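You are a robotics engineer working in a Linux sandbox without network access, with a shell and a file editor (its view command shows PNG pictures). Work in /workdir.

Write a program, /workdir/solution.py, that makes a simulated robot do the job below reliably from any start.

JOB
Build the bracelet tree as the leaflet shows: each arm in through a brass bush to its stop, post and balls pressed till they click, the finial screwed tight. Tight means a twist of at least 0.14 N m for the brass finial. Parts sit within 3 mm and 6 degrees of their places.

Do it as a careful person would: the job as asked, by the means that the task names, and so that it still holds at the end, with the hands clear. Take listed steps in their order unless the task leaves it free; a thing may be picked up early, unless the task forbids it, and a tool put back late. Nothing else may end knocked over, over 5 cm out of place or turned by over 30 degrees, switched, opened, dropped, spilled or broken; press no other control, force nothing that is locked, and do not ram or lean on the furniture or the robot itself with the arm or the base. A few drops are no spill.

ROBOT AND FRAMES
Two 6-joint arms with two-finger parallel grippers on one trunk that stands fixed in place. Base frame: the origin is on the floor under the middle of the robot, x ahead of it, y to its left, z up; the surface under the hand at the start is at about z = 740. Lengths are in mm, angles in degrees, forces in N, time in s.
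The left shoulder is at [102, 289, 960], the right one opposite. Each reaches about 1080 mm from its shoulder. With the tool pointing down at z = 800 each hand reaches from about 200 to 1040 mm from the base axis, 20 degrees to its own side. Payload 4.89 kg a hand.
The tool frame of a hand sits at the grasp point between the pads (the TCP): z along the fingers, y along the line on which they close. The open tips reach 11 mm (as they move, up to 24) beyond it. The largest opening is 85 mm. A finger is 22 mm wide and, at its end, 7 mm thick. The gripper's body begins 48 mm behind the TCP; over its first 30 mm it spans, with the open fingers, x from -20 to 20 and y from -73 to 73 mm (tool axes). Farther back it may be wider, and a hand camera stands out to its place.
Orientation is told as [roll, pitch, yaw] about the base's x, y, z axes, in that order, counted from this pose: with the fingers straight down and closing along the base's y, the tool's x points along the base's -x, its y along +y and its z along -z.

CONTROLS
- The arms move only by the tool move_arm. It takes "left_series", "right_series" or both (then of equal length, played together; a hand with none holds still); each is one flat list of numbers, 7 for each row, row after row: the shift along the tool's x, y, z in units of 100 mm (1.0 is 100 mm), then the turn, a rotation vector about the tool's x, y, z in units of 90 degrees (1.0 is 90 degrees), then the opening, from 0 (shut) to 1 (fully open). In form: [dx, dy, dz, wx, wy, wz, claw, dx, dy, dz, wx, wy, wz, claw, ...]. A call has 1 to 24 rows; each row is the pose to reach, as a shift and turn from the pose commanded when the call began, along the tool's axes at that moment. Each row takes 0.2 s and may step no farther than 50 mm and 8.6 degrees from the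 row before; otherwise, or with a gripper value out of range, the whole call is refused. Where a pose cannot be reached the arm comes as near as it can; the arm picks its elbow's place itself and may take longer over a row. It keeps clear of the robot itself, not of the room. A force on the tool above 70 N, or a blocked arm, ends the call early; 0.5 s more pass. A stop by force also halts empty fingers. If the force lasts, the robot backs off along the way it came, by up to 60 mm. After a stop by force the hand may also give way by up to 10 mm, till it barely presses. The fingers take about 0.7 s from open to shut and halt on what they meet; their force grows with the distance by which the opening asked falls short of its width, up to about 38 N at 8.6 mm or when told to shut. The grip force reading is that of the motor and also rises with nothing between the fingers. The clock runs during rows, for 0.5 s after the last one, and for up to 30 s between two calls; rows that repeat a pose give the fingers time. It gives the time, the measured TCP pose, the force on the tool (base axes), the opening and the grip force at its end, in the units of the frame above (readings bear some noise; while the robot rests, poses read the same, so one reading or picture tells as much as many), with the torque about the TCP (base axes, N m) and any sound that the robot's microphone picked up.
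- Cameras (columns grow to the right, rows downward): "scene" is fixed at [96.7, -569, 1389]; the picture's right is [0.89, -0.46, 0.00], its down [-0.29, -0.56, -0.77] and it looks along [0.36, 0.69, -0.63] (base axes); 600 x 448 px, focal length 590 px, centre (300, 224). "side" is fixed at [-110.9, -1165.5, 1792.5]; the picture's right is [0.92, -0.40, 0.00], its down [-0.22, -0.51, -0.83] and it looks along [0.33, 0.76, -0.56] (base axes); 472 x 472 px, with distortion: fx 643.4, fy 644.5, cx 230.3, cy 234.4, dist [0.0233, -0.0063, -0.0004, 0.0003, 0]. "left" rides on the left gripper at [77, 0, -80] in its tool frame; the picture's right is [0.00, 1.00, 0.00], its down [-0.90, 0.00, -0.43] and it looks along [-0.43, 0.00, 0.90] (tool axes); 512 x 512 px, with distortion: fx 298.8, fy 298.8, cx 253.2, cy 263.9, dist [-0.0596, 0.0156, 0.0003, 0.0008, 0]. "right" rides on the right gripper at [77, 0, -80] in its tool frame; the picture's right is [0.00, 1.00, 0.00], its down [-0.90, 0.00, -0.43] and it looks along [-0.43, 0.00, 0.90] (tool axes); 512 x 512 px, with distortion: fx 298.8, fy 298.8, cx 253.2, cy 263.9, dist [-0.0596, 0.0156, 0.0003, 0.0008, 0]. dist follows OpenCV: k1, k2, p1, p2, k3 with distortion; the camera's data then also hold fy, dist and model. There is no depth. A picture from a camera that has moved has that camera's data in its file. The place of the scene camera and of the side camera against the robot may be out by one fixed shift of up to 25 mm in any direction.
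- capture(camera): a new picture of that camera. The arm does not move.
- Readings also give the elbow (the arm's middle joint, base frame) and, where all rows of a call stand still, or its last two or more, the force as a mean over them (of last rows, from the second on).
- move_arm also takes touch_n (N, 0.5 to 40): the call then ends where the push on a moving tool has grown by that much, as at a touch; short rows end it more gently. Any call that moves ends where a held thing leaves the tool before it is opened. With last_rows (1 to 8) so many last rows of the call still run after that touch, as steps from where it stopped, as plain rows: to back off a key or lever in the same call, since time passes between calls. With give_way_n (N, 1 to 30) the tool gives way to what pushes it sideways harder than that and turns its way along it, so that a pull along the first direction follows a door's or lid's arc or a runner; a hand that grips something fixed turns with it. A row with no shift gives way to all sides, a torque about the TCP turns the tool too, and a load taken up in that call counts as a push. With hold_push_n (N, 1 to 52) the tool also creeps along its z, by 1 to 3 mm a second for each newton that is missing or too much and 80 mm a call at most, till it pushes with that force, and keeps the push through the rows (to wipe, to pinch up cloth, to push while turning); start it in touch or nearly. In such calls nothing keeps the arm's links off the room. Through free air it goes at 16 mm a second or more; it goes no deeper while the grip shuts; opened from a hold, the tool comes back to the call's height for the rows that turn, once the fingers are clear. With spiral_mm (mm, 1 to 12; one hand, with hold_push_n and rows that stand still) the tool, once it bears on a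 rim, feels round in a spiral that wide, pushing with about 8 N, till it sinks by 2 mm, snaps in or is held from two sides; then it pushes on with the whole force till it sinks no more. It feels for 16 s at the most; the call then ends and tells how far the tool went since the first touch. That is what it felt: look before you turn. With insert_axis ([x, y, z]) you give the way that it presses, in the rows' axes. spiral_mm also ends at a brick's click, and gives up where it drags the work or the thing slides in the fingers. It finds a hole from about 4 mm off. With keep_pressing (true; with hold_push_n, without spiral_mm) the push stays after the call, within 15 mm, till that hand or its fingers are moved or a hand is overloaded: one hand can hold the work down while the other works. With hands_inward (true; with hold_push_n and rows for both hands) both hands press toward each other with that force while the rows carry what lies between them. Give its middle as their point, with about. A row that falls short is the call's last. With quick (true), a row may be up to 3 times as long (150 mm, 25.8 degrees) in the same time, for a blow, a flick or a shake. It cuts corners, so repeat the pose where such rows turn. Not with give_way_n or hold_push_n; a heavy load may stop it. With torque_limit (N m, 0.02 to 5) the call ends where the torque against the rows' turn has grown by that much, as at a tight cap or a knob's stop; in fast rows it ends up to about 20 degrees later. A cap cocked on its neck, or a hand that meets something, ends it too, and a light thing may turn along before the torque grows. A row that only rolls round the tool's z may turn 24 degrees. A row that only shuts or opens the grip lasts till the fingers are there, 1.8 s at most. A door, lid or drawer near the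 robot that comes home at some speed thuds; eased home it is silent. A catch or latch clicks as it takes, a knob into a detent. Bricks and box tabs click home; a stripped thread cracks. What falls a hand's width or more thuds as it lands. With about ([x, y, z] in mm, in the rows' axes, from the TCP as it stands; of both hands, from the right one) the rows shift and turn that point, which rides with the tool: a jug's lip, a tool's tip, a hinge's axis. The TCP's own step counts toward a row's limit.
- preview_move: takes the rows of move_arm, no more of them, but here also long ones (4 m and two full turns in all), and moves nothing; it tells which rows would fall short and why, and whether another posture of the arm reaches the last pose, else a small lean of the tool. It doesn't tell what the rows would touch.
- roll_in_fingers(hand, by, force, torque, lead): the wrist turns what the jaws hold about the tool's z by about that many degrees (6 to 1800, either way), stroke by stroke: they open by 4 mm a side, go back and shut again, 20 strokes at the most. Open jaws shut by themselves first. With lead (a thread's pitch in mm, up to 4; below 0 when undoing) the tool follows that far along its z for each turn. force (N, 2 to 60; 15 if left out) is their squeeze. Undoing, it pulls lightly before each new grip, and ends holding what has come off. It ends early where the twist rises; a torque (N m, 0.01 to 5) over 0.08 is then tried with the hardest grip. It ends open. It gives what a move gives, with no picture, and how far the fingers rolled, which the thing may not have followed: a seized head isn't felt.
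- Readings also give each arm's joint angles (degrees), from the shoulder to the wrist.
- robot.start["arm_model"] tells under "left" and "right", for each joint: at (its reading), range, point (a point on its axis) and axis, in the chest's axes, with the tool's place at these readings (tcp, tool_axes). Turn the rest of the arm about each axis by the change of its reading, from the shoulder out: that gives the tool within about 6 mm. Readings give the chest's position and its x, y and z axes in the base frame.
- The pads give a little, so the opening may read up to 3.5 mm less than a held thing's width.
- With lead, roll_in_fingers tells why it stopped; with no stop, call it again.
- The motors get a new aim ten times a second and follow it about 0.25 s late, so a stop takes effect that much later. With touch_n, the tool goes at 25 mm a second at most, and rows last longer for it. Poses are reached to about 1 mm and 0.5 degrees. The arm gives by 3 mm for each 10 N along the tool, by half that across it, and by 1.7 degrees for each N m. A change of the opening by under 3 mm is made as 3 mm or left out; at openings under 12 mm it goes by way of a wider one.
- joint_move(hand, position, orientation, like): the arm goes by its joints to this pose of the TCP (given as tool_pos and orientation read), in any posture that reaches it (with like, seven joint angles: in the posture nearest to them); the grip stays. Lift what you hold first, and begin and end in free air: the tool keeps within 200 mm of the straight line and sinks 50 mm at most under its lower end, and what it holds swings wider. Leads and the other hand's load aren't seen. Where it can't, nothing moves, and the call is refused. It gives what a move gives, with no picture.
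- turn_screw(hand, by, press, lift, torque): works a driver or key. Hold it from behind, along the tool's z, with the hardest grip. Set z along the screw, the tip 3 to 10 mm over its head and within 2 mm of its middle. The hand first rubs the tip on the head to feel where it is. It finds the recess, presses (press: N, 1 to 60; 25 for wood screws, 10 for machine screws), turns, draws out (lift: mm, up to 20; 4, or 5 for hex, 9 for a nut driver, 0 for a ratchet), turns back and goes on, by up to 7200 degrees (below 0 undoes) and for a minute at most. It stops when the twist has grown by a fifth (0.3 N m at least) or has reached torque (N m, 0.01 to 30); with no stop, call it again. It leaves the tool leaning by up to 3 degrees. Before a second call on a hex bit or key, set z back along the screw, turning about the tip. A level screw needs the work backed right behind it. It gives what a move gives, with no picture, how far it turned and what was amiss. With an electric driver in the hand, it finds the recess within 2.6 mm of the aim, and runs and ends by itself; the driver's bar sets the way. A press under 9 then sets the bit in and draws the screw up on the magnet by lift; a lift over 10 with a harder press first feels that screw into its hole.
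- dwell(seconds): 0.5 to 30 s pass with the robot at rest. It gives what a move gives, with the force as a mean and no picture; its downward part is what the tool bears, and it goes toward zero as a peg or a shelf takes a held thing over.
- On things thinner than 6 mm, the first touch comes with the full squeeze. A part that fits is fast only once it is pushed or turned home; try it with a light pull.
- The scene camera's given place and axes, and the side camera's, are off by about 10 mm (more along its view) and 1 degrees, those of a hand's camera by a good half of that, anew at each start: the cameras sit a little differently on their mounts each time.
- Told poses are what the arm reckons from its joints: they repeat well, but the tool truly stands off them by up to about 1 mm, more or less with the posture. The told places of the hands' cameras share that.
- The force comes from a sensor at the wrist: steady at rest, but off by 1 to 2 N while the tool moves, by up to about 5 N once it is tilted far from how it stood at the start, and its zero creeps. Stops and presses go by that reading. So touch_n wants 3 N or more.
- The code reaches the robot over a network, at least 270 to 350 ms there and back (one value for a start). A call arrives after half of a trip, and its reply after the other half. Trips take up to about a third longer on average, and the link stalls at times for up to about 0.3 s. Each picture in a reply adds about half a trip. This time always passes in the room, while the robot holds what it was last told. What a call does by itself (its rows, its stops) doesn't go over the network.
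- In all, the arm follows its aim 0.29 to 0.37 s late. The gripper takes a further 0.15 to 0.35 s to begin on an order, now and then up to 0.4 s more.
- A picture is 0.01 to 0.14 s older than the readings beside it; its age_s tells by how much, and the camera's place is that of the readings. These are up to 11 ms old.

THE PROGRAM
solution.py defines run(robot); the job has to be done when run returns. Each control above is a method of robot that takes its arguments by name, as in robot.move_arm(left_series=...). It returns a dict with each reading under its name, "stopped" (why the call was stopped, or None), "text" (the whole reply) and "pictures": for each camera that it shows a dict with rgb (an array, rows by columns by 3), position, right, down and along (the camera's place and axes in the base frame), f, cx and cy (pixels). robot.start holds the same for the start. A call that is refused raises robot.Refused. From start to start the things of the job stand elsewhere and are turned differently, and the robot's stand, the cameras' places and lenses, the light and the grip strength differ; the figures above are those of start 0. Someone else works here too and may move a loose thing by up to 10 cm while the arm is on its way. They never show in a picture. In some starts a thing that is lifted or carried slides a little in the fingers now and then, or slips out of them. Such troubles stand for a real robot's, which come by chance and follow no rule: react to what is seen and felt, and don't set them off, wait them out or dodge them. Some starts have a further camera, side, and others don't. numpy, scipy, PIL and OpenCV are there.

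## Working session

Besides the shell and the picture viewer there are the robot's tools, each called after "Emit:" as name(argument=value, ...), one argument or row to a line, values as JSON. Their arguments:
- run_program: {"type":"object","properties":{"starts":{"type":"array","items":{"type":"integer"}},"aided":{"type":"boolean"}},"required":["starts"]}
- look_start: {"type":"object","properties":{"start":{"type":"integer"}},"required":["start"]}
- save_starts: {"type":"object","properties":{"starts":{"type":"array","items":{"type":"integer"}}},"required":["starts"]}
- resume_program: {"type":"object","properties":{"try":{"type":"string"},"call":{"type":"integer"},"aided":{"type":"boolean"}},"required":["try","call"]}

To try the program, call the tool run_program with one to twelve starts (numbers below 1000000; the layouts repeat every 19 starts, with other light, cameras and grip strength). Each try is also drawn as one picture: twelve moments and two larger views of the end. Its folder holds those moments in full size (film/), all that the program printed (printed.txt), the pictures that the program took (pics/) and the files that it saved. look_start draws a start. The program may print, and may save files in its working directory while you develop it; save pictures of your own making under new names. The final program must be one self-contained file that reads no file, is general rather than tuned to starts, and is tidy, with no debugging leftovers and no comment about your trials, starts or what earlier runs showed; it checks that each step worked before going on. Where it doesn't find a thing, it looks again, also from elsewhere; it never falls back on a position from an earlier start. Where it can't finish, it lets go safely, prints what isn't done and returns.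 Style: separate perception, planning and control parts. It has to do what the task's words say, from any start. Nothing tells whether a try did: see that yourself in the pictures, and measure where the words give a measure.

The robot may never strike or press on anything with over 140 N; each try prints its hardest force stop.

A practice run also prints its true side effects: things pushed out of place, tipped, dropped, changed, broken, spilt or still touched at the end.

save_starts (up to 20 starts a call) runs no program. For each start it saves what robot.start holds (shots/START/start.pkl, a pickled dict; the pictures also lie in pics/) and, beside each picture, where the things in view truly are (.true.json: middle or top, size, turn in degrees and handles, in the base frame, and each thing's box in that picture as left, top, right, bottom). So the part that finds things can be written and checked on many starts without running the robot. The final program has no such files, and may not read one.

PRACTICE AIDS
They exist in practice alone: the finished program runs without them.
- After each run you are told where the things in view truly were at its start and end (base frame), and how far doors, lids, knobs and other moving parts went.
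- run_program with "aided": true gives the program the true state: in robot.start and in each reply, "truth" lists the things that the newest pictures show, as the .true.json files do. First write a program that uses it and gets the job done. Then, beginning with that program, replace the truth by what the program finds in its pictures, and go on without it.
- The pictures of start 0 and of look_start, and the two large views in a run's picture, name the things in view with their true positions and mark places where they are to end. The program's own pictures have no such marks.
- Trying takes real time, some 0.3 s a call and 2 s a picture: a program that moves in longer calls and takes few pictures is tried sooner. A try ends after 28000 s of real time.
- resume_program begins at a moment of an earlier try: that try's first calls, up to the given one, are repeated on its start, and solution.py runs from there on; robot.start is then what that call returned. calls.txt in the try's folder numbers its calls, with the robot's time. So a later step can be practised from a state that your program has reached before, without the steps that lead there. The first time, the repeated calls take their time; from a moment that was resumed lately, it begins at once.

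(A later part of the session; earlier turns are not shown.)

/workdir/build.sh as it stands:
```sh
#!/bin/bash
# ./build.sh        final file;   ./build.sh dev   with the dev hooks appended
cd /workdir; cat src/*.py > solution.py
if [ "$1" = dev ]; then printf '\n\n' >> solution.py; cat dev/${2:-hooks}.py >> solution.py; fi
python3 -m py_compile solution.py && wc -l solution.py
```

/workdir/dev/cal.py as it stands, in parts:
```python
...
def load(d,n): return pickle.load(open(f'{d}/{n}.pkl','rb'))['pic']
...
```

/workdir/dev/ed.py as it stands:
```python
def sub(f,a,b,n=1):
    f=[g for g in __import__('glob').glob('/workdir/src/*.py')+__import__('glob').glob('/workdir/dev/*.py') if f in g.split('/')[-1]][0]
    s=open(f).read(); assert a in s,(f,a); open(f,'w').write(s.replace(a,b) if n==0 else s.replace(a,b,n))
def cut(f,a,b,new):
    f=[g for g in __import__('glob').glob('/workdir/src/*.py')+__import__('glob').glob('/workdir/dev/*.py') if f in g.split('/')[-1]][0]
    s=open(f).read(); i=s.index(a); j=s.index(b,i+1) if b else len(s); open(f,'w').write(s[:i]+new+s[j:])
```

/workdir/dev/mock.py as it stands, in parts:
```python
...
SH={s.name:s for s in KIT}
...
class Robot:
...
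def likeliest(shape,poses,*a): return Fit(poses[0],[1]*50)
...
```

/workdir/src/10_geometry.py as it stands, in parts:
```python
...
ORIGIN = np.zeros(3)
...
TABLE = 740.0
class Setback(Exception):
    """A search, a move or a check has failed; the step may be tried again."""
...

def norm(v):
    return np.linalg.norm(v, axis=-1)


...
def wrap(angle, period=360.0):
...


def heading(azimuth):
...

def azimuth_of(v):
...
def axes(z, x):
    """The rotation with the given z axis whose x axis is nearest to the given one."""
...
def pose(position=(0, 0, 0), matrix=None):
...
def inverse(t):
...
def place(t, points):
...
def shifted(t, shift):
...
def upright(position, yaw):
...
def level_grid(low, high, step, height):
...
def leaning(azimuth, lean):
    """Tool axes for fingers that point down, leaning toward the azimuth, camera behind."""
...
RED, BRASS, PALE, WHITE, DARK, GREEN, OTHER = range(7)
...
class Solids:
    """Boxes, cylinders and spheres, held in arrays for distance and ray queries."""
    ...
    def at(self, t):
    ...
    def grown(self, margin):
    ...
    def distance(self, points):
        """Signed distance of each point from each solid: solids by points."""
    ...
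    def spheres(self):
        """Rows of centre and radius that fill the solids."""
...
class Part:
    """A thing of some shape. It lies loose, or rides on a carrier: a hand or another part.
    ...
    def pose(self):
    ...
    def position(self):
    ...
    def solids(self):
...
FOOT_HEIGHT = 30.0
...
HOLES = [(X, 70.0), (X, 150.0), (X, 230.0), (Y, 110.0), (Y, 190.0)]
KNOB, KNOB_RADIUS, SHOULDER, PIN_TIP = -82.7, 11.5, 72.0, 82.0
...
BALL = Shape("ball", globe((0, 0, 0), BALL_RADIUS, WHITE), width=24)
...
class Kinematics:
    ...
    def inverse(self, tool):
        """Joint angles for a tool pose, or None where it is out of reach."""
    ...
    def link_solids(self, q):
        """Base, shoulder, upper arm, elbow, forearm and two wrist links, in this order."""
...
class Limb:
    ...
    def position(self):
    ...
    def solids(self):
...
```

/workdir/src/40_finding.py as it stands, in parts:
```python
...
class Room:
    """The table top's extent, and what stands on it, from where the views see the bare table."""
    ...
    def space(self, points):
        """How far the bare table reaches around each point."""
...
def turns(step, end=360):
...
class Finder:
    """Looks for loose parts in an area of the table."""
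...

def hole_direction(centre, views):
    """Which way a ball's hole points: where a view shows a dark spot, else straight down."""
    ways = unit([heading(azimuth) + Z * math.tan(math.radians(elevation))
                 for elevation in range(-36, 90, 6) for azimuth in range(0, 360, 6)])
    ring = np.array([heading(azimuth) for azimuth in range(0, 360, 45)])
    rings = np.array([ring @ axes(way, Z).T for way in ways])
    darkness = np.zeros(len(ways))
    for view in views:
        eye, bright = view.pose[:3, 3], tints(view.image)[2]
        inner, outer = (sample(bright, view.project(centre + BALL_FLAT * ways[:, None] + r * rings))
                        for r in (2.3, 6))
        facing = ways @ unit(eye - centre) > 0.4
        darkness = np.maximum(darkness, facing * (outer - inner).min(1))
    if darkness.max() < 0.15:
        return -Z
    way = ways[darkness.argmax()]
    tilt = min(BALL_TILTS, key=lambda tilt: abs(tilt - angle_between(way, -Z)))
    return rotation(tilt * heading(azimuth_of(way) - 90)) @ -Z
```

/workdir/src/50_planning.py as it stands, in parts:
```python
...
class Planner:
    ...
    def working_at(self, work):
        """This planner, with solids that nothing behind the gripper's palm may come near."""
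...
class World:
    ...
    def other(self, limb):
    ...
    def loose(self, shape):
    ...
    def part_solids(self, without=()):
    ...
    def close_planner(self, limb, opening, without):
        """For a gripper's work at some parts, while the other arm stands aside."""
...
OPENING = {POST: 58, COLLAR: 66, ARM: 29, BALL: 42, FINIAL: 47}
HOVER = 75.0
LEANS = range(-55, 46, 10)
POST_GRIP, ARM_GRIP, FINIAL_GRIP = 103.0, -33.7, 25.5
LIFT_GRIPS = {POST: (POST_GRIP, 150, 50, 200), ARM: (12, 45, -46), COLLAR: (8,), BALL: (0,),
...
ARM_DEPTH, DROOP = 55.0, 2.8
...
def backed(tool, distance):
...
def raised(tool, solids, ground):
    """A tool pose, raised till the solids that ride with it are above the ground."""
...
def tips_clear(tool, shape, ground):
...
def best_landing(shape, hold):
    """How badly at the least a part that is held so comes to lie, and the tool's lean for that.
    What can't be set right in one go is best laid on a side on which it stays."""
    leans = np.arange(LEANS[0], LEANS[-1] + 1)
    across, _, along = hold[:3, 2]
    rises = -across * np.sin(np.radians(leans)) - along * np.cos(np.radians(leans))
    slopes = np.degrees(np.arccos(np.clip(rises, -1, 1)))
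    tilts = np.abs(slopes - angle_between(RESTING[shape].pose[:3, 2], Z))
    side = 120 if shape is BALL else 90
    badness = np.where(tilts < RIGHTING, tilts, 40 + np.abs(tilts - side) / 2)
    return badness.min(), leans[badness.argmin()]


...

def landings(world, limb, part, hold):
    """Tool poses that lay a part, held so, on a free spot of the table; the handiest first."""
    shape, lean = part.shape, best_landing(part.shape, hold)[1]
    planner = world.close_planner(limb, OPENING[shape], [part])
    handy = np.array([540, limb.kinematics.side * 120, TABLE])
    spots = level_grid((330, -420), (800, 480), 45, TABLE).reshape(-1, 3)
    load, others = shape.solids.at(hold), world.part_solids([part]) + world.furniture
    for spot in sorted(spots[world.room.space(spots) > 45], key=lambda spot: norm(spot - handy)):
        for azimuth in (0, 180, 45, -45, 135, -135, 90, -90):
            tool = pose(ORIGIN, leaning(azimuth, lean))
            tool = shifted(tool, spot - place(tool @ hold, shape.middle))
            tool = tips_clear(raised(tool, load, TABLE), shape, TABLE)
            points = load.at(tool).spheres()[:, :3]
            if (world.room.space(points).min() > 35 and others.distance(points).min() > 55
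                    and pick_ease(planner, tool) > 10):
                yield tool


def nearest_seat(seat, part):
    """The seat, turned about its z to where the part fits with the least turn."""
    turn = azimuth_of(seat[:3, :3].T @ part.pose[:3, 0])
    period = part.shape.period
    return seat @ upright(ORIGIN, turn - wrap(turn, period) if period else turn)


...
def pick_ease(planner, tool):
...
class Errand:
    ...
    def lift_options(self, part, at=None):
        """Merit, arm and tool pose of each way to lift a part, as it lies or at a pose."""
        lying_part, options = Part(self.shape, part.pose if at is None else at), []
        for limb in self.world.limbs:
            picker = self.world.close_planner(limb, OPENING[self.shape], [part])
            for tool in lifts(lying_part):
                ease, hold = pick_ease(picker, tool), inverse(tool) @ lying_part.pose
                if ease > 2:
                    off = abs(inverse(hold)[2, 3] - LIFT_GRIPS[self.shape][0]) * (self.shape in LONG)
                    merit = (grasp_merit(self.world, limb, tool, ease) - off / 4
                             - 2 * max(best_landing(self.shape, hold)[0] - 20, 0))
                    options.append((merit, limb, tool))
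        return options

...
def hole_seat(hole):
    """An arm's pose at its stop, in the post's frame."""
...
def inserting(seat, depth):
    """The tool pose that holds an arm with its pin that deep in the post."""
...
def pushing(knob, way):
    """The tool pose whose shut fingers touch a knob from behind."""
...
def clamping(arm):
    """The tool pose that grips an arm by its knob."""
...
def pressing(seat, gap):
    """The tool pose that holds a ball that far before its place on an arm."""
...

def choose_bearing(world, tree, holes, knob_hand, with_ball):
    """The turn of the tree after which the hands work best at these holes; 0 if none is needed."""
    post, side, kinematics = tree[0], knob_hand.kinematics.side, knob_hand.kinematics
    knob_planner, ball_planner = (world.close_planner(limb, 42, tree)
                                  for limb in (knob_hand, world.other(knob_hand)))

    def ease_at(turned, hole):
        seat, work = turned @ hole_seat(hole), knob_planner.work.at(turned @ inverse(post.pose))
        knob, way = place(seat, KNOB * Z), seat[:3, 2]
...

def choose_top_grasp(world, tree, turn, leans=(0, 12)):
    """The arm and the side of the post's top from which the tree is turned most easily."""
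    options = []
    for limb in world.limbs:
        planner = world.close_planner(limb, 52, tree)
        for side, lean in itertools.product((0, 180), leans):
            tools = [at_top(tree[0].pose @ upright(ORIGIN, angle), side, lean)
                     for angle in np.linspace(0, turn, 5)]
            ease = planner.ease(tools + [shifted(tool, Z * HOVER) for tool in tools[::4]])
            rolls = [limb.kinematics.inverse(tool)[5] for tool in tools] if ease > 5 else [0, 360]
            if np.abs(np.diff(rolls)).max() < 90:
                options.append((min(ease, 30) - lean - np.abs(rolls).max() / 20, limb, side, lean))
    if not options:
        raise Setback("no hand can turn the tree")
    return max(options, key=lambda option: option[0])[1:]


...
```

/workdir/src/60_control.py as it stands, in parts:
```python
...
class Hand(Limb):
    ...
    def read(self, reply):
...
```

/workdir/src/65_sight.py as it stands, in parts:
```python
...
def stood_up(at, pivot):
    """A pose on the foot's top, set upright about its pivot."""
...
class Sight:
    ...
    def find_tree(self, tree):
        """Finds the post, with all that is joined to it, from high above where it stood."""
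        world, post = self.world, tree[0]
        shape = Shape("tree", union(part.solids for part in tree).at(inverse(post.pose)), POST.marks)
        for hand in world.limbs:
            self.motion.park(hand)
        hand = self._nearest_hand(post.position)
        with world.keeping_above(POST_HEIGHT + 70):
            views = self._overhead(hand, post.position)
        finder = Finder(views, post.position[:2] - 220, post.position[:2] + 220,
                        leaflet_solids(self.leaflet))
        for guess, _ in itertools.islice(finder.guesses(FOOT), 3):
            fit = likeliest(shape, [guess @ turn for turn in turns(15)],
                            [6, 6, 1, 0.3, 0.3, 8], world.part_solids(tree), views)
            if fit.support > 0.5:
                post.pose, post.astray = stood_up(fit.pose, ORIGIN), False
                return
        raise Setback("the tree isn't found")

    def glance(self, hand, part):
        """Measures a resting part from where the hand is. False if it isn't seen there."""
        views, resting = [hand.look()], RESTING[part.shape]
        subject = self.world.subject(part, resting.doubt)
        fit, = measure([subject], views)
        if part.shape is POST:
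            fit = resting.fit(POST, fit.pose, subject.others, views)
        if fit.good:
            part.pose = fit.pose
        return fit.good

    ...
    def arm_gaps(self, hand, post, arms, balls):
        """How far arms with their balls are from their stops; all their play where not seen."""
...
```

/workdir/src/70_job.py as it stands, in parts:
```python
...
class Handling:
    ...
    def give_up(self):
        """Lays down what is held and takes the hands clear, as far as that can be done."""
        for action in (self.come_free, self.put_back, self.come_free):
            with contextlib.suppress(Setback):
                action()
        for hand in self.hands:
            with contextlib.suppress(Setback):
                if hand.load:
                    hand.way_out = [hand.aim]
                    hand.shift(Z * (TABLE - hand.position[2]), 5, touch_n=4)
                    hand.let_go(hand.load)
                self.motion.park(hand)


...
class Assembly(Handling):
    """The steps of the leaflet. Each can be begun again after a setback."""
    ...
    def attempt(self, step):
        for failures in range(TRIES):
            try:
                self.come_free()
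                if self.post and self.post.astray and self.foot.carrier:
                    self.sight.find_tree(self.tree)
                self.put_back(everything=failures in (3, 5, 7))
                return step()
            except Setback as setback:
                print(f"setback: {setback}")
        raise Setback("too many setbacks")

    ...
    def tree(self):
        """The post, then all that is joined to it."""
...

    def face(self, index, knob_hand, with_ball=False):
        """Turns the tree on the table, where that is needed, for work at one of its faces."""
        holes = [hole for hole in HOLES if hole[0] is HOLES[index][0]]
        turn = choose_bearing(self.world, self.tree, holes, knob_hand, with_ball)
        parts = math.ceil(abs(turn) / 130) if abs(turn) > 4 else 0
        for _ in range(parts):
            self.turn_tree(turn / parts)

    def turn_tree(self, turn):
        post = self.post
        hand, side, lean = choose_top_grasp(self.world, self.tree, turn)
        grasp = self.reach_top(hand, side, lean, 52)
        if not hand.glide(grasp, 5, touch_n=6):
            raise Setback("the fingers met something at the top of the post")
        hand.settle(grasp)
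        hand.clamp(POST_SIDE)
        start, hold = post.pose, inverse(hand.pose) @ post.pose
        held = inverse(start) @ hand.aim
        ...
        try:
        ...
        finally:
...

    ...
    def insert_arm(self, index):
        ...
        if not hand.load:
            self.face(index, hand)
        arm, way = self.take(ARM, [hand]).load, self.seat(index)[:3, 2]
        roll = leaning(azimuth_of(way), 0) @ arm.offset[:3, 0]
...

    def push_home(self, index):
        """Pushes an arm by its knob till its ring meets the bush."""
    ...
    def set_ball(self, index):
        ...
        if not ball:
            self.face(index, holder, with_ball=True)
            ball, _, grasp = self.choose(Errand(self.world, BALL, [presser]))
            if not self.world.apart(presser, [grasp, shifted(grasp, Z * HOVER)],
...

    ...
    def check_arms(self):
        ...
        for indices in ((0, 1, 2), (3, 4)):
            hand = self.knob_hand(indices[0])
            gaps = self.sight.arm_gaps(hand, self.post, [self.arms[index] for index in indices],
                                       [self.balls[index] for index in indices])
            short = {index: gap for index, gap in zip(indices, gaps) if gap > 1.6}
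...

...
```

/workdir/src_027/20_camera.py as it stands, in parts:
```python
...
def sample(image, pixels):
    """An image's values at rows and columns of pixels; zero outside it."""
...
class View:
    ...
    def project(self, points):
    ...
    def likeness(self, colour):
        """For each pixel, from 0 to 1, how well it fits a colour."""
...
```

View /workdir/v/a.png

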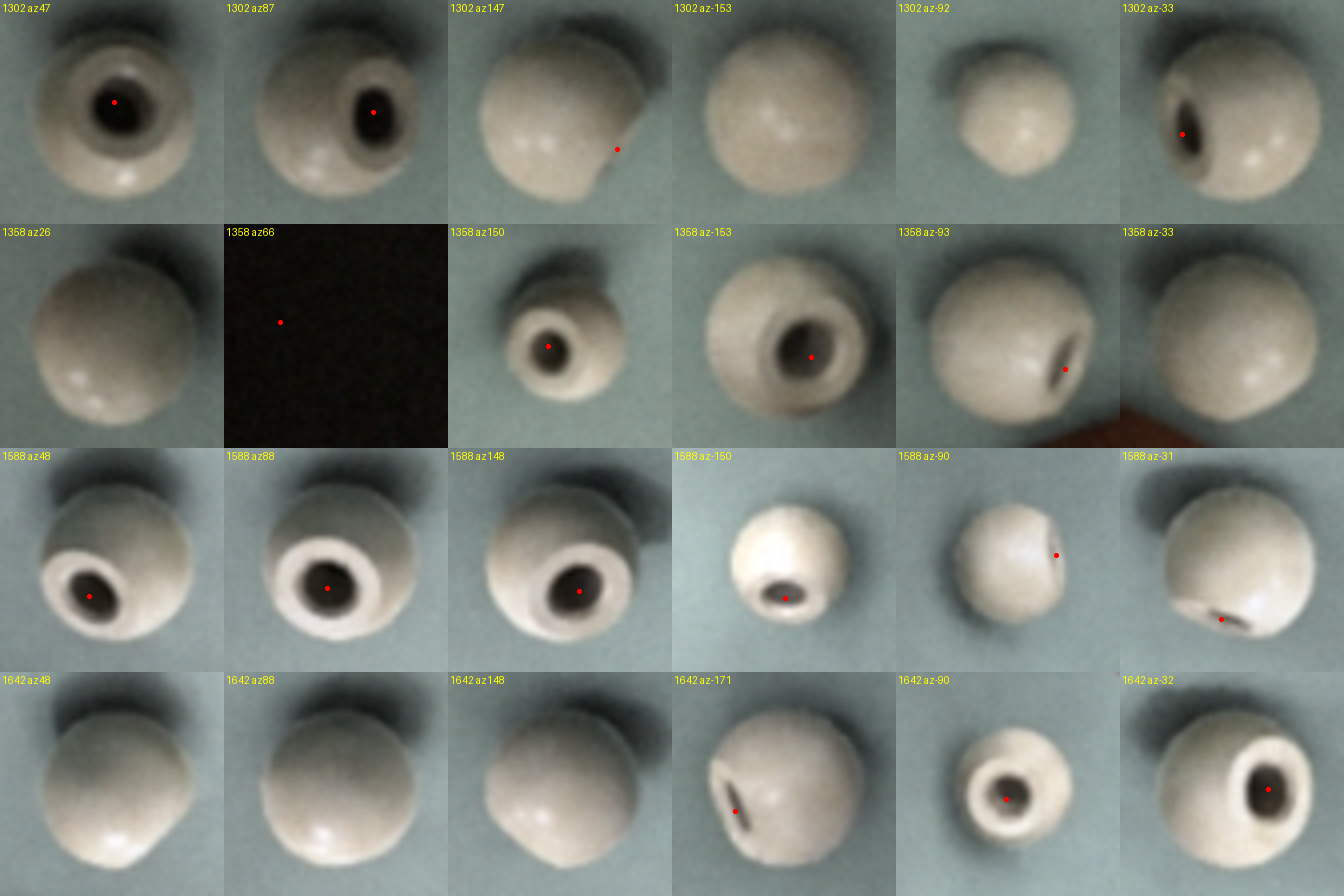

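```bash
cd /workdir && cat > /tmp/e.py <<'E'
exec(open('/workdir/dev/ed.py').read())
# 1 tree search
sub('40_','''def hole_direction(centre, views):''','''def tree_places(views, centre):
    """The likeliest places around a centre for a red post that stands on a red foot."""
    grid = level_grid(centre[:2] - 220, centre[:2] + 220, 4, TABLE)
    ring = np.array([heading(azimuth) for azimuth in range(0, 360, 20)])
    groups = ((1, np.outer(range(60, 280, 12), Z)), (1, 64 * ring + 10 * Z), (-1, 78 * ring))
    reds = [view.likeness(RED) for view in views]
    score = ndimage.gaussian_filter(sum(
        weight * np.mean([sample(red, view.project(grid + offset)) for offset in offsets], 0)
        for view, red in zip(views, reds) for weight, offsets in groups), 1)
    for _ in range(3):
        spot = grid[np.unravel_index(score.argmax(), score.shape)]
        score[norm(grid - spot) < 20] = -np.inf
        yield spot


def hole_direction(centre, views):''')
cut('65_','''        finder = Finder(views, post.position[:2] - 220''','''    def glance''','''        for spot in [*tree_places(views, post.position), post.position]:
            guess = pose((*spot[:2], TABLE + FOOT_HEIGHT))
            fit = likeliest(shape, [guess @ turn for turn in turns(15)],
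                            [6, 6, 1, 0.3, 0.3, 8], world.part_solids(tree), views)
            if fit.support > 0.55:
                post.pose, post.astray = stood_up(fit.pose, ORIGIN), False
                return
        raise Setback("the tree isn't found")

''')
# 2 bearings
cut('50_','def choose_bearing','def choose_top_grasp','''PUSHING, INSERTING, PRESSING = range(3)


def choose_bearing(world, tree, holes, knob_hand, task):
    """The turn of the tree after which the hands do a task best at these holes: 0 if none is
    needed, None if none helps."""
    post, side, kinematics = tree[0], knob_hand.kinematics.side, knob_hand.kinematics
    knob_planner, ball_planner = (world.close_planner(limb, 42, tree)
                                  for limb in (knob_hand, world.other(knob_hand)))

    def ease_at(turned, hole):
        seat, work = turned @ hole_seat(hole), knob_planner.work.at(turned @ inverse(post.pose))
        knob, way = place(seat, KNOB * Z), seat[:3, 2]
        tools = [pushing(knob - out * way, way) for out in (0, 60)]
        if task == INSERTING:
            tools += [inserting(seat, depth) for depth in (-50, ARM_DEPTH)]
        if task == PRESSING:
            tools += [backed(clamping(seat), back) for back in (0, 65)]
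        holding = knob_planner.working_at(work).ease(tools)
        if holding < 0 or task != PRESSING:
            return holding
        work += kinematics.link_solids(kinematics.inverse(clamping(seat))).grown(15)
        tools = [shifted(pressing(seat, gap), up * Z) for gap, up in ((0, 0), (50, 0), (50, 30))]
        return min(holding, ball_planner.working_at(work).ease(tools))

    def ease(turn):
        return min(ease_at(post.pose @ upright(ORIGIN, turn), hole) for hole in holes)

    facing = azimuth_of(post.pose[:3, :3] @ holes[0][0])
    if (task == PUSHING or 55 < side * facing < 115) and ease(0) > 20:
        return 0.0
    options = [(min(ease(wrap(side * azimuth - facing)), 30) - abs(azimuth - 85) / 8, azimuth)
               for azimuth in range(25, 156, 6)]
    turn = wrap(side * max(options)[1] - facing)
    return turn if ease(turn) > 5 else None


''')
cut('70_','    def face(self','    def turn_tree','''    def face(self, index, hand, task):
        """Turns the tree on the table, where that is needed, for a task at an arm's face. Returns
        the hand that is to work on the knob's side: the given one if it can."""
        holes = [hole for hole in HOLES if hole[0] is HOLES[index][0]]
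        for knob_hand, wanted in itertools.product((hand, self.world.other(hand)),
                                                   (holes, [HOLES[index]])):
            turn = choose_bearing(self.world, self.tree, wanted, knob_hand, task)
            if turn is not None:
                parts = math.ceil(abs(turn) / 130) if abs(turn) > 4 else 0
                for _ in range(parts):
                    self.turn_tree(turn / parts)
                return knob_hand
        raise Setback("the hands can't reach the tree from any side")

''')
sub('70_','''            self.face(index, hand)
        arm, way =''','''            hand = self.face(index, hand, INSERTING)
        arm, way =''')
sub('70_','''            self.face(index, holder, with_ball=True)
''','''            holder = self.face(index, holder, PRESSING)
            presser = self.world.other(holder)
''')
sub('70_','''            hand = self.knob_hand(indices[0])
            gaps = self.sight.arm_gaps(hand, self.post, [self.arms[index] for index in indices],
                                       [self.balls[index] for index in indices])''','''            gaps = self.sight.arm_gaps(self.knob_hand(indices[0]), self.post,
                                       [self.arms[index] for index in indices],
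                                       [self.balls[index] for index in indices])''')
sub('70_','''                self.face(index, hand)
                self.push_home(index)''','''                self.face(index, self.knob_hand(index), PUSHING)
                self.push_home(index)''')
E
python3 /tmp/e.py; grep -n "choose_bearing\|with_ball\|\.face(" src/*.py dev/*.py; cat dev/mock.py
```

```text
src/50_planning.py:604:def choose_bearing(world, tree, holes, knob_hand, task):
src/70_job.py:305:            turn = choose_bearing(self.world, self.tree, wanted, knob_hand, task)
src/70_job.py:341:            hand = self.face(index, hand, INSERTING)
src/70_job.py:389:            holder = self.face(index, holder, PRESSING)
src/70_job.py:494:                self.face(index, self.knob_hand(index), PUSHING)
"""python3 dev/mock.py LAYOUTS [seed]: kinematic mock of the job after the survey"""
import glob,os,sys,pickle,time,traceback
for _f in sorted(glob.glob('/workdir/src/*.py')): exec(compile(open(_f).read(),_f,'exec'))
np.set_printoptions(precision=1,suppress=True,linewidth=200)
SH={s.name:s for s in KIT}
V=int(os.environ.get('V',0))
class Refused(Exception): pass
class Robot:
    Refused=Refused
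    def __init__(s,L):
        s.kin={'left':Kinematics((60,420,960)),'right':Kinematics((60,-420,960))}
        s.pose=dict(zip(HANDS,L['hands'])); s.open={h:85. for h in HANDS}; s.t=0; s.calls=0; s.worst={}; s.A=None; s.carry=[]; s.heard=''
        pic=dict(f=298.8,cx=253.2,cy=263.9,rgb=np.zeros((512,512,3),np.uint8))
        s.start={**s.reply(),'chest position':[0,0,0],'arm_model':{h:{'point':[s.kin[h].base]} for h in HANDS},'pictures':{h:pic for h in HANDS}}
    def reply(s,**k):
        r=dict(stopped=None,text='',heard=s.heard); s.heard=''; s.calls+=1; s.t+=0.9
        for h in HANDS:
            p=s.pose[h]; q=s.kin[h].inverse(p)
            r.update({h+'_tool_pos':p[:3,3],h+'_orientation':Rotation.from_matrix(p[:3,:3]@leaning(0,0).T).as_euler('xyz',degrees=True),
              h+'_joint angles':np.insert(q,2,0),h+'_opening':s.open[h],h+'_ft_force':[0,0,0]})
        return {**r,**k}
    def poses(s,h,series):
        rows=np.reshape(series,(-1,7)); assert len(rows)<=24
        P=[s.pose[h]@pose(r[:3]*100,rotation(r[3:6]*90)) for r in rows]
        for a,b in zip([s.pose[h]]+P,P):
            d,an=separation(a,b); assert d<50 and an<8.6,(d,an)
        return P,rows[-1,6]
    def note(s,k,v):
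        if v<s.worst.get(k,(99,))[0]: s.worst[k]=(round(float(v)),s.step,s.where())
    def where(s):
        return '/'.join([f.name for f in traceback.extract_stack() if f.filename.endswith('70_job.py')][-2:])
    def check(s,h,P):
        W=s.A.world; hand=s.A.hands[HANDS.index(h)]; other=W.other(hand); K=s.kin[h]
        Q=[K.inverse(p) for p in P]
        for q in Q:
            assert q is not None,'unreachable'
            s.note('limit',min((q-K.LOW).min(),(K.HIGH-q).min())+20)
        Q=np.array(Q); G=gripper_solids(round(s.open[h]))
        parts=W.part_solids([hand.load,other.load]); os_=other.solids+(other.load.solids if other.load else Solids())
        far=Solids(pose((0,0,-1e4)),[1,1,1],BOX,[0])
        def mk(carried,obst):
            p=Planner(hand,carried,obst); p.barred=[]; p.SELF_MARGIN=-1e9; return p
        s.note('links-parts',mk(G,far).working_at(parts).clearance(Q).min())
        s.note('room',mk(G+(hand.load.shape.solids.at(hand.load.offset) if hand.load else Solids()),W.furniture+STAND).clearance(Q).min())
        s.note('other',mk(G,os_).clearance(Q).min())
        s.note('table',min(G.at(p).bottom for p in P)-TABLE+20)
        if len(s.A.tree)>1 and s.A.post.carrier is None:
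            pl=mk(G[0:5],union(p.solids for p in s.A.tree)); s.note('palm-tree',pl.clearance(Q).min())
    def move_arm(s,**a):
        n=0
        for h in HANDS:
            if h+'_series' in a:
                P,claw=s.poses(h,a[h+'_series']); s.check(h,P); s.pose[h]=P[-1]; n=len(P)
                hand=s.A.hands[HANDS.index(h)]
                s.open[h]=claw*85 if claw>0 or not hand.load else hand.load.shape.width
                if claw==0 and s.grip.get(h): s.open[h]=s.grip[h]
                if claw>0: s.grip[h]=0
                if hand.load and not hand.way_out and s.slips and s.rng.random()<s.slips.get(hand.load.shape.name,0) and hand.position[2]>800:
                    s.open[h]=0; s.grip[h]=0; drop(s,hand.load)
        s.t+=0.2*n
        for h in HANDS:
            hand=s.A.hands[HANDS.index(h)]
            if h+'_series' in a and hand.load and hand.load.shape is BALL and not hand.way_out: s.carry+=[(hand.load.offset[:3,3]@p[2,:3]+p[2,3]-752) for p in P]
        return s.reply()
    def preview_move(s,**a): return s.reply()
    def dwell(s,seconds): return s.reply()
    def roll_in_fingers(s,**a): s.open[a['hand']]=36; s.grip[a['hand']]=0; return s.reply(stopped='twist')
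    def capture(s,camera):
        c=s.pose[camera]@CAMERA_MOUNT; s.pics+=1
        return s.reply(pictures={camera:dict(position=c[:3,3],along=c[:3,2],right=c[:3,0],rgb=None)})
def free_pose(R,part,centre,reach,tilt=0,keep=False):
    W=R.A.world
    for k in range(3000):
        at=upright(ORIGIN,R.rng.uniform(0,360))@pose(ORIGIN,RESTING[part.shape].pose[:3,:3])
        if keep: at=pose(ORIGIN,part.pose[:3,:3])
        at=pose(ORIGIN,rotation(tilt*heading(R.rng.uniform(0,360) if part.shape is not COLLAR else azimuth_of(at[:3,0]))))@at
        at=shifted(at,(centre+(reach+k/15)*R.rng.random()**.5*heading(R.rng.uniform(0,360)))*(1,1,0)-place(at,part.shape.middle))
        at=shifted(at,Z*(TABLE-part.shape.solids.at(at).bottom)); pts=part.shape.solids.at(at).spheres()
        if (W.room.space(pts[:,:3])-pts[:,3]).min()>0 and ((W.part_solids([part])+W.furniture).distance(pts[:,:3])-pts[:,3]).min()>3: return at
    raise Exception('no place')
def drop(R,part):
    tilt={'ball':R.rng.choice([0,90,120,152,180]),'finial':R.rng.choice([0,90,120]),'collar':R.rng.choice([0,0,90])}.get(part.shape.name,0)
    R.true[part]=free_pose(R,part,part.position,50,tilt); R.slips[part.shape.name]=0
    R.say('DROP',part.shape.name,R.true[part][:3,3],'tilt',tilt)
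def measure(subjects,views,slack=0.01):
    return [Fit(s.pose,[1]*50) for s in subjects]
def likeliest(shape,poses,*a): return Fit(poses[0],[1]*50)
def search(self,shape,count,centres):
    R=self.world.limbs[0].link.robot
    self._overhead(self._nearest_hand(centres[0]),centres[0])
    for p in self.world.loose(shape):
        p.pose,p.astray=R.true.pop(p,p.pose),False
        if shape is FINIAL and RESTING[FINIAL].tilt(p.pose)<28: p.pose=upright(p.position*(1,1,0)+Z*max(TABLE,p.position[2]-3),0)
        if shape is BALL:
            if RESTING[BALL].tilt(p.pose)<28: p.pose=pose(p.position,rotation(180*Y))
            R.hole[tuple(p.position.round())]=p.pose[:3,2]
Sight.search=search
def hole_direction(centre,views):
    d=ROBOT.hole[tuple(centre.round())]; f=max([d@unit(v.pose[:3,3]-centre) for v in views],default=0)
    ROBOT.say('examine: views',len(views),'facing %.2f'%f,'hole',d); return d
FEED={(12,2,5):(12,0,0),(20,2,6):(10.5,7,1),(14,2,4):(14,0,0),(8,1.5,2.5):(4,3,0),(20,2.5,3):(20,0,0),(9,1.1,1.8):(4,2,0),(9,1.5,2.5):(9,0,0),(12,1,2.5):(1,3,0),(8,1,3):(3.3,3.5,0)}
def find_tree(self,tree):
    for h in self.world.limbs: self.motion.park(h)
    with self.world.keeping_above(POST_HEIGHT+70): v=self._overhead(self._nearest_hand(tree[0].position),tree[0].position)
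    if len(v)<2: ROBOT.say("find_tree views",len(v))
    tree[0].astray=False
Sight.find_tree=find_tree
def feed(self,way,*k):
    d,f,c=FEED[k]; self.shift(way*d); self.link.clicks+=c; self.link.robot.t+=12; return f
Hand.feed=feed
_clamp=Hand.clamp
def clamp(self,w): self.link.robot.grip[self.name]=w; _clamp(self,w)
Hand.clamp=clamp
def press_together(holder,presser,way,limit): presser.shift(way*4); return True
_tt=Assembly.turn_tree
def tt(self,turn): ROBOT.say('turn %.0f'%turn,quiet=True); ROBOT.turns.append(round(turn)); _tt(self,turn)
Assembly.turn_tree=tt
_pd=Handling.put_down
def pd(self,hand,e=None):
    p=hand.load; _pd(self,hand,e); ROBOT.say('laid',p.shape.name,'by',hand.name,p.position,'tilt %.0f'%RESTING[p.shape].tilt(p.pose))
Handling.put_down=pd
def trial(st,seed):
    global ROBOT
    L=pickle.load(open(f'/workdir/lay/{st}.pkl','rb')); R=ROBOT=Robot(L); A=R.A=Assembly(R); W=A.world; t0=time.time()
    R.grip,R.true,R.hole,R.turns,R.pics,R.rng,R.step={},{},{},[],0,np.random.default_rng(seed*100+st),0
    out=[]
    def say(*a,quiet=False):
        if V or not quiet: out.append(f'   [{R.step}] '+' '.join(map(str,a)))
    R.say=say; globals()['print']=lambda *a: say(*a,R.last)
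    W.room=Room.__new__(Room); W.room.spaces,W.room.low,W.room.high=L['spaces'],L['low'],L['high']
    W.furniture=Solids(*L['room']); W.parts=[Part(SH[n],p) for n,p in L['parts']]; A.sight.leaflet,A.sight.centre=L['leaflet'],L['centre']
    A.foot,A.post,A.finial=(W.loose(s)[0] for s in (FOOT,POST,FINIAL)); R.slips={}
    if seed:
        mode=os.environ.get('MODE','drop')
        if mode=='drop': R.slips={n:0.25 for n in R.rng.choice(['post','collar','arm','ball','finial'],5,replace=False)}
        else:
            for n in R.rng.choice(['post','collar','arm','ball','finial','foot'],3,replace=False):
                p=W.loose(SH[n])[0]; p.pose=free_pose(R,p,place(p.pose,p.shape.middle),100,keep=True); say('MOVED',n,p.position,quiet=True)
    ok=True; _i=Setback.__init__; R.last=''
    def init(s,*a): R.last=R.where(); Exception.__init__(s,*a)
    Setback.__init__=init
    try:
        for R.step,(name,step) in list(enumerate(A.steps()))[2:]: A.attempt(step)
    except Setback: ok=False
    except Exception: ok=False; say(traceback.format_exc()[-900:])
    lim={'limit':20,'table':20.5,'links-parts':5,'room':5,'other':8,'palm-tree':5}
    o=[l for i,l in enumerate(out) if i==0 or l!=out[i-1]]
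    sys.stdout.write(f"{st}/{seed} {'OK' if ok else 'FAIL@%d'%R.step} t{R.t:.0f} pics{R.pics} cpu{time.time()-t0:.0f} turns{R.turns} carry{np.histogram(R.carry,[-9,100,150,200,999])[0]} takers {[h.name[0] for h in A.takers.values()]} "+str({k:v for k,v in R.worst.items() if V or v[0]<lim[k]})+'\n'+''.join(l+'\n' for l in o)); sys.stdout.flush()
    return A
if __name__=='__main__':
    for seed in eval(sys.argv[2]) if len(sys.argv)>2 else [0]:
        for st in eval(sys.argv[1]): A=trial(st,seed)
```

```bash
cd /workdir && cat > /tmp/t.py <<'E'
import sys; sys.argv=['x']
src=open('/workdir/dev/mock.py').read().split("def trial")[0]; exec(src)
for st in range(0,19,2):
    L=pickle.load(open(f'/workdir/lay/{st}.pkl','rb')); R=ROBOT=Robot(L); A=R.A=Assembly(R); W=A.world
    W.room=Room.__new__(Room); W.room.spaces,W.room.low,W.room.high=L['spaces'],L['low'],L['high']
    W.furniture=Solids(*L['room']); W.parts=[Part(SH[n],p) for n,p in L['parts']]
    ball=W.loose(BALL)[0]; out=[]
    for lo in (-55,-62,-65):
        LEANS=range(lo,46,10) if lo!=-62 else [-62,45]
        hold=pose((2.7,0,18.7),axes(np.array([-.97,0,.26]),Y))
        out.append((lo,round(best_landing(BALL,hold)[0]),[len(list(itertools.islice(landings(W,h,ball,hold),40))) for h in A.hands]))
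    print(st,out)
E
OMP_NUM_THREADS=1 python3 /tmp/t.py
```

```text
0 [(-55, 20, [40, 40]), (-62, 13, [40, 27]), (-65, 10, [29, 14])]
2 [(-55, 20, [40, 40]), (-62, 13, [18, 11]), (-65, 10, [12, 4])]
4 [(-55, 20, [40, 40]), (-62, 13, [40, 40]), (-65, 10, [36, 40])]
6 [(-55, 20, [40, 40]), (-62, 13, [40, 29]), (-65, 10, [32, 20])]
8 [(-55, 20, [40, 40]), (-62, 13, [22, 18]), (-65, 10, [18, 15])]
10 [(-55, 20, [40, 40]), (-62, 13, [40, 28]), (-65, 10, [36, 20])]
12 [(-55, 20, [40, 40]), (-62, 13, [40, 34]), (-65, 10, [40, 27])]
14 [(-55, 20, [40, 40]), (-62, 13, [9, 13]), (-65, 10, [3, 9])]
16 [(-55, 20, [40, 40]), (-62, 13, [29, 29]), (-65, 10, [16, 17])]
18 [(-55, 20, [40, 40]), (-62, 13, [40, 34]), (-65, 10, [40, 31])]
```

```bash
cd /workdir && cat > /tmp/e.py <<'E'
exec(open('/workdir/dev/ed.py').read())
sub('50_','''LEANS = range(-55, 46, 10)
''','''LEANS, FLATTEST_LEAN = range(-55, 46, 10), -65
''')
sub('50_','leans = np.arange(LEANS[0], LEANS[-1] + 1)','leans = np.arange(FLATTEST_LEAN, LEANS[-1] + 1)')
cut('50_','def landings(','def nearest_seat','''def landings(world, limb, part, hold):
    """Tool poses that lay a part, held so, on a free spot of the table; the handiest first."""
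    shape, best = part.shape, best_landing(part.shape, hold)[1]
    planner = world.close_planner(limb, OPENING[shape], [part])
    handy = np.array([540, limb.kinematics.side * 120, TABLE])
    spots = level_grid((330, -420), (800, 480), 45, TABLE).reshape(-1, 3)
    spots = sorted(spots[world.room.space(spots) > 45], key=lambda spot: norm(spot - handy))
    load, others = shape.solids.at(hold), world.part_solids([part]) + world.furniture
    for lean, spot, azimuth in itertools.product(sorted({best, max(best, LEANS[0])}), spots,
                                                 (0, 180, 45, -45, 135, -135, 90, -90)):
        tool = pose(ORIGIN, leaning(azimuth, lean))
        tool = shifted(tool, spot - place(tool @ hold, shape.middle))
        tool = tips_clear(raised(tool, load, TABLE), shape, TABLE)
        points = load.at(tool).spheres()[:, :3]
        if (world.room.space(points).min() > 35 and others.distance(points).min() > 55
                and pick_ease(planner, tool) > 10):
            yield tool


''')
sub('50_','- 2 * max(best_landing(self.shape, hold)[0] - 20, 0))','- 1.5 * max(best_landing(self.shape, hold)[0] - 10, 0))')
E
python3 /tmp/e.py; export OMP_NUM_THREADS=1; (python3 dev/mock.py "range(0,10)" "[3]" > /tmp/m1.txt 2>&1 &); timeout 570 python3 dev/mock.py "range(10,19)" "[3]" > /tmp/m2.txt 2>&1; grep -h "^[0-9]" /tmp/m1.txt /tmp/m2.txt | cut -c1-200
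```

```text
0/3 OK t1995 pics111 cpu55 turns[-15, -90, -12, 90] carry[200  24  12  23] takers ['l', 'r'] {}
1/3 OK t1831 pics85 cpu43 turns[92, -90, 90] carry[152  10   5   9] takers ['l', 'r'] {}
2/3 OK t2237 pics128 cpu66 turns[54, -90, 90] carry[177  37  16   5] takers ['l', 'r'] {'room': (4, 2, 'choose/pick')}
3/3 OK t1935 pics102 cpu57 turns[69, -90, 90] carry[171  15   4   5] takers ['l', 'r'] {'room': (1, 3, 'take/pick')}
4/3 OK t2038 pics114 cpu62 turns[-124, -90, 90] carry[148  66  25  31] takers ['l', 'r'] {}
5/3 OK t2116 pics114 cpu51 turns[-91, -90, 84] carry[198  32   7  12] takers ['l', 'r'] {}
6/3 OK t1991 pics112 cpu58 turns[-70, -90, 90] carry[182  24  16  17] takers ['l', 'r'] {'room': (3, 13, 'set_ball/pick')}
7/3 OK t2155 pics122 cpu61 turns[-126, -90, 90] carry[191  43  19  11] takers ['l', 'r'] {}
10/3 OK t2267 pics129 cpu61 turns[-15, -90, 90] carry[198  31   8   7] takers ['l', 'r'] {}
11/3 OK t2044 pics116 cpu62 turns[-35, -90, 90] carry[183  24   9  19] takers ['l', 'r'] {}
12/3 OK t1952 pics109 cpu55 turns[-116, -90, 90] carry[188  19   4   5] takers ['l', 'r'] {}
13/3 OK t1700 pics83 cpu55 turns[-66, -66, -90, 90] carry[114  22   4   5] takers ['l', 'r'] {}
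14/3 OK t1954 pics114 cpu57 turns[-56, -90, 90] carry[200  29   4   5] takers ['l', 'r'] {}
15/3 OK t2102 pics115 cpu61 turns[-22, -90, 6, 24] carry[208  47  18  32] takers ['l', 'r'] {}
16/3 OK t2079 pics112 cpu52 turns[-17, -90, 90] carry[213  26  11  17] takers ['l', 'r'] {}
17/3 OK t2081 pics114 cpu59 turns[114, -90, 96] carry[202  38   4   5] takers ['l', 'r'] {}
18/3 OK t1933 pics107 cpu52 turns[-6, -90, 6, 90] carry[222  22  10   5] takers ['l', 'r'] {}
```

```bash
cd /workdir && grep -h "^[89]/" /tmp/m1.txt | cut -c1-150; cat > /tmp/e.py <<'E'
exec(open('/workdir/dev/ed.py').read())
sub('10_','''def norm(v):''','''# Pictures that show too little can also make the sums of a measurement fail.
TROUBLES = (Setback, ValueError, IndexError, cv2.error)


def norm(v):''')
sub('70_','''            except Setback as setback:
                print(f"setback: {setback}")''','''            except TROUBLES as trouble:
                print(f"setback: {trouble}")''')
sub('70_','''            with contextlib.suppress(Setback):
                action()''','''            with contextlib.suppress(*TROUBLES):
                action()''')
sub('70_','''            with contextlib.suppress(Setback):
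                if hand.load:''','''            with contextlib.suppress(*TROUBLES):
                if hand.load:''')
E
python3 /tmp/e.py; ls stop.txt resume.txt 2>/dev/null; ./build.sh dev; cp -r src src_030
```

```text
8/3 OK t1884 pics104 cpu66 turns[73, -90, 96] carry[179  21   5   5] takers ['l', 'r'] {}
2927 solution.py
```

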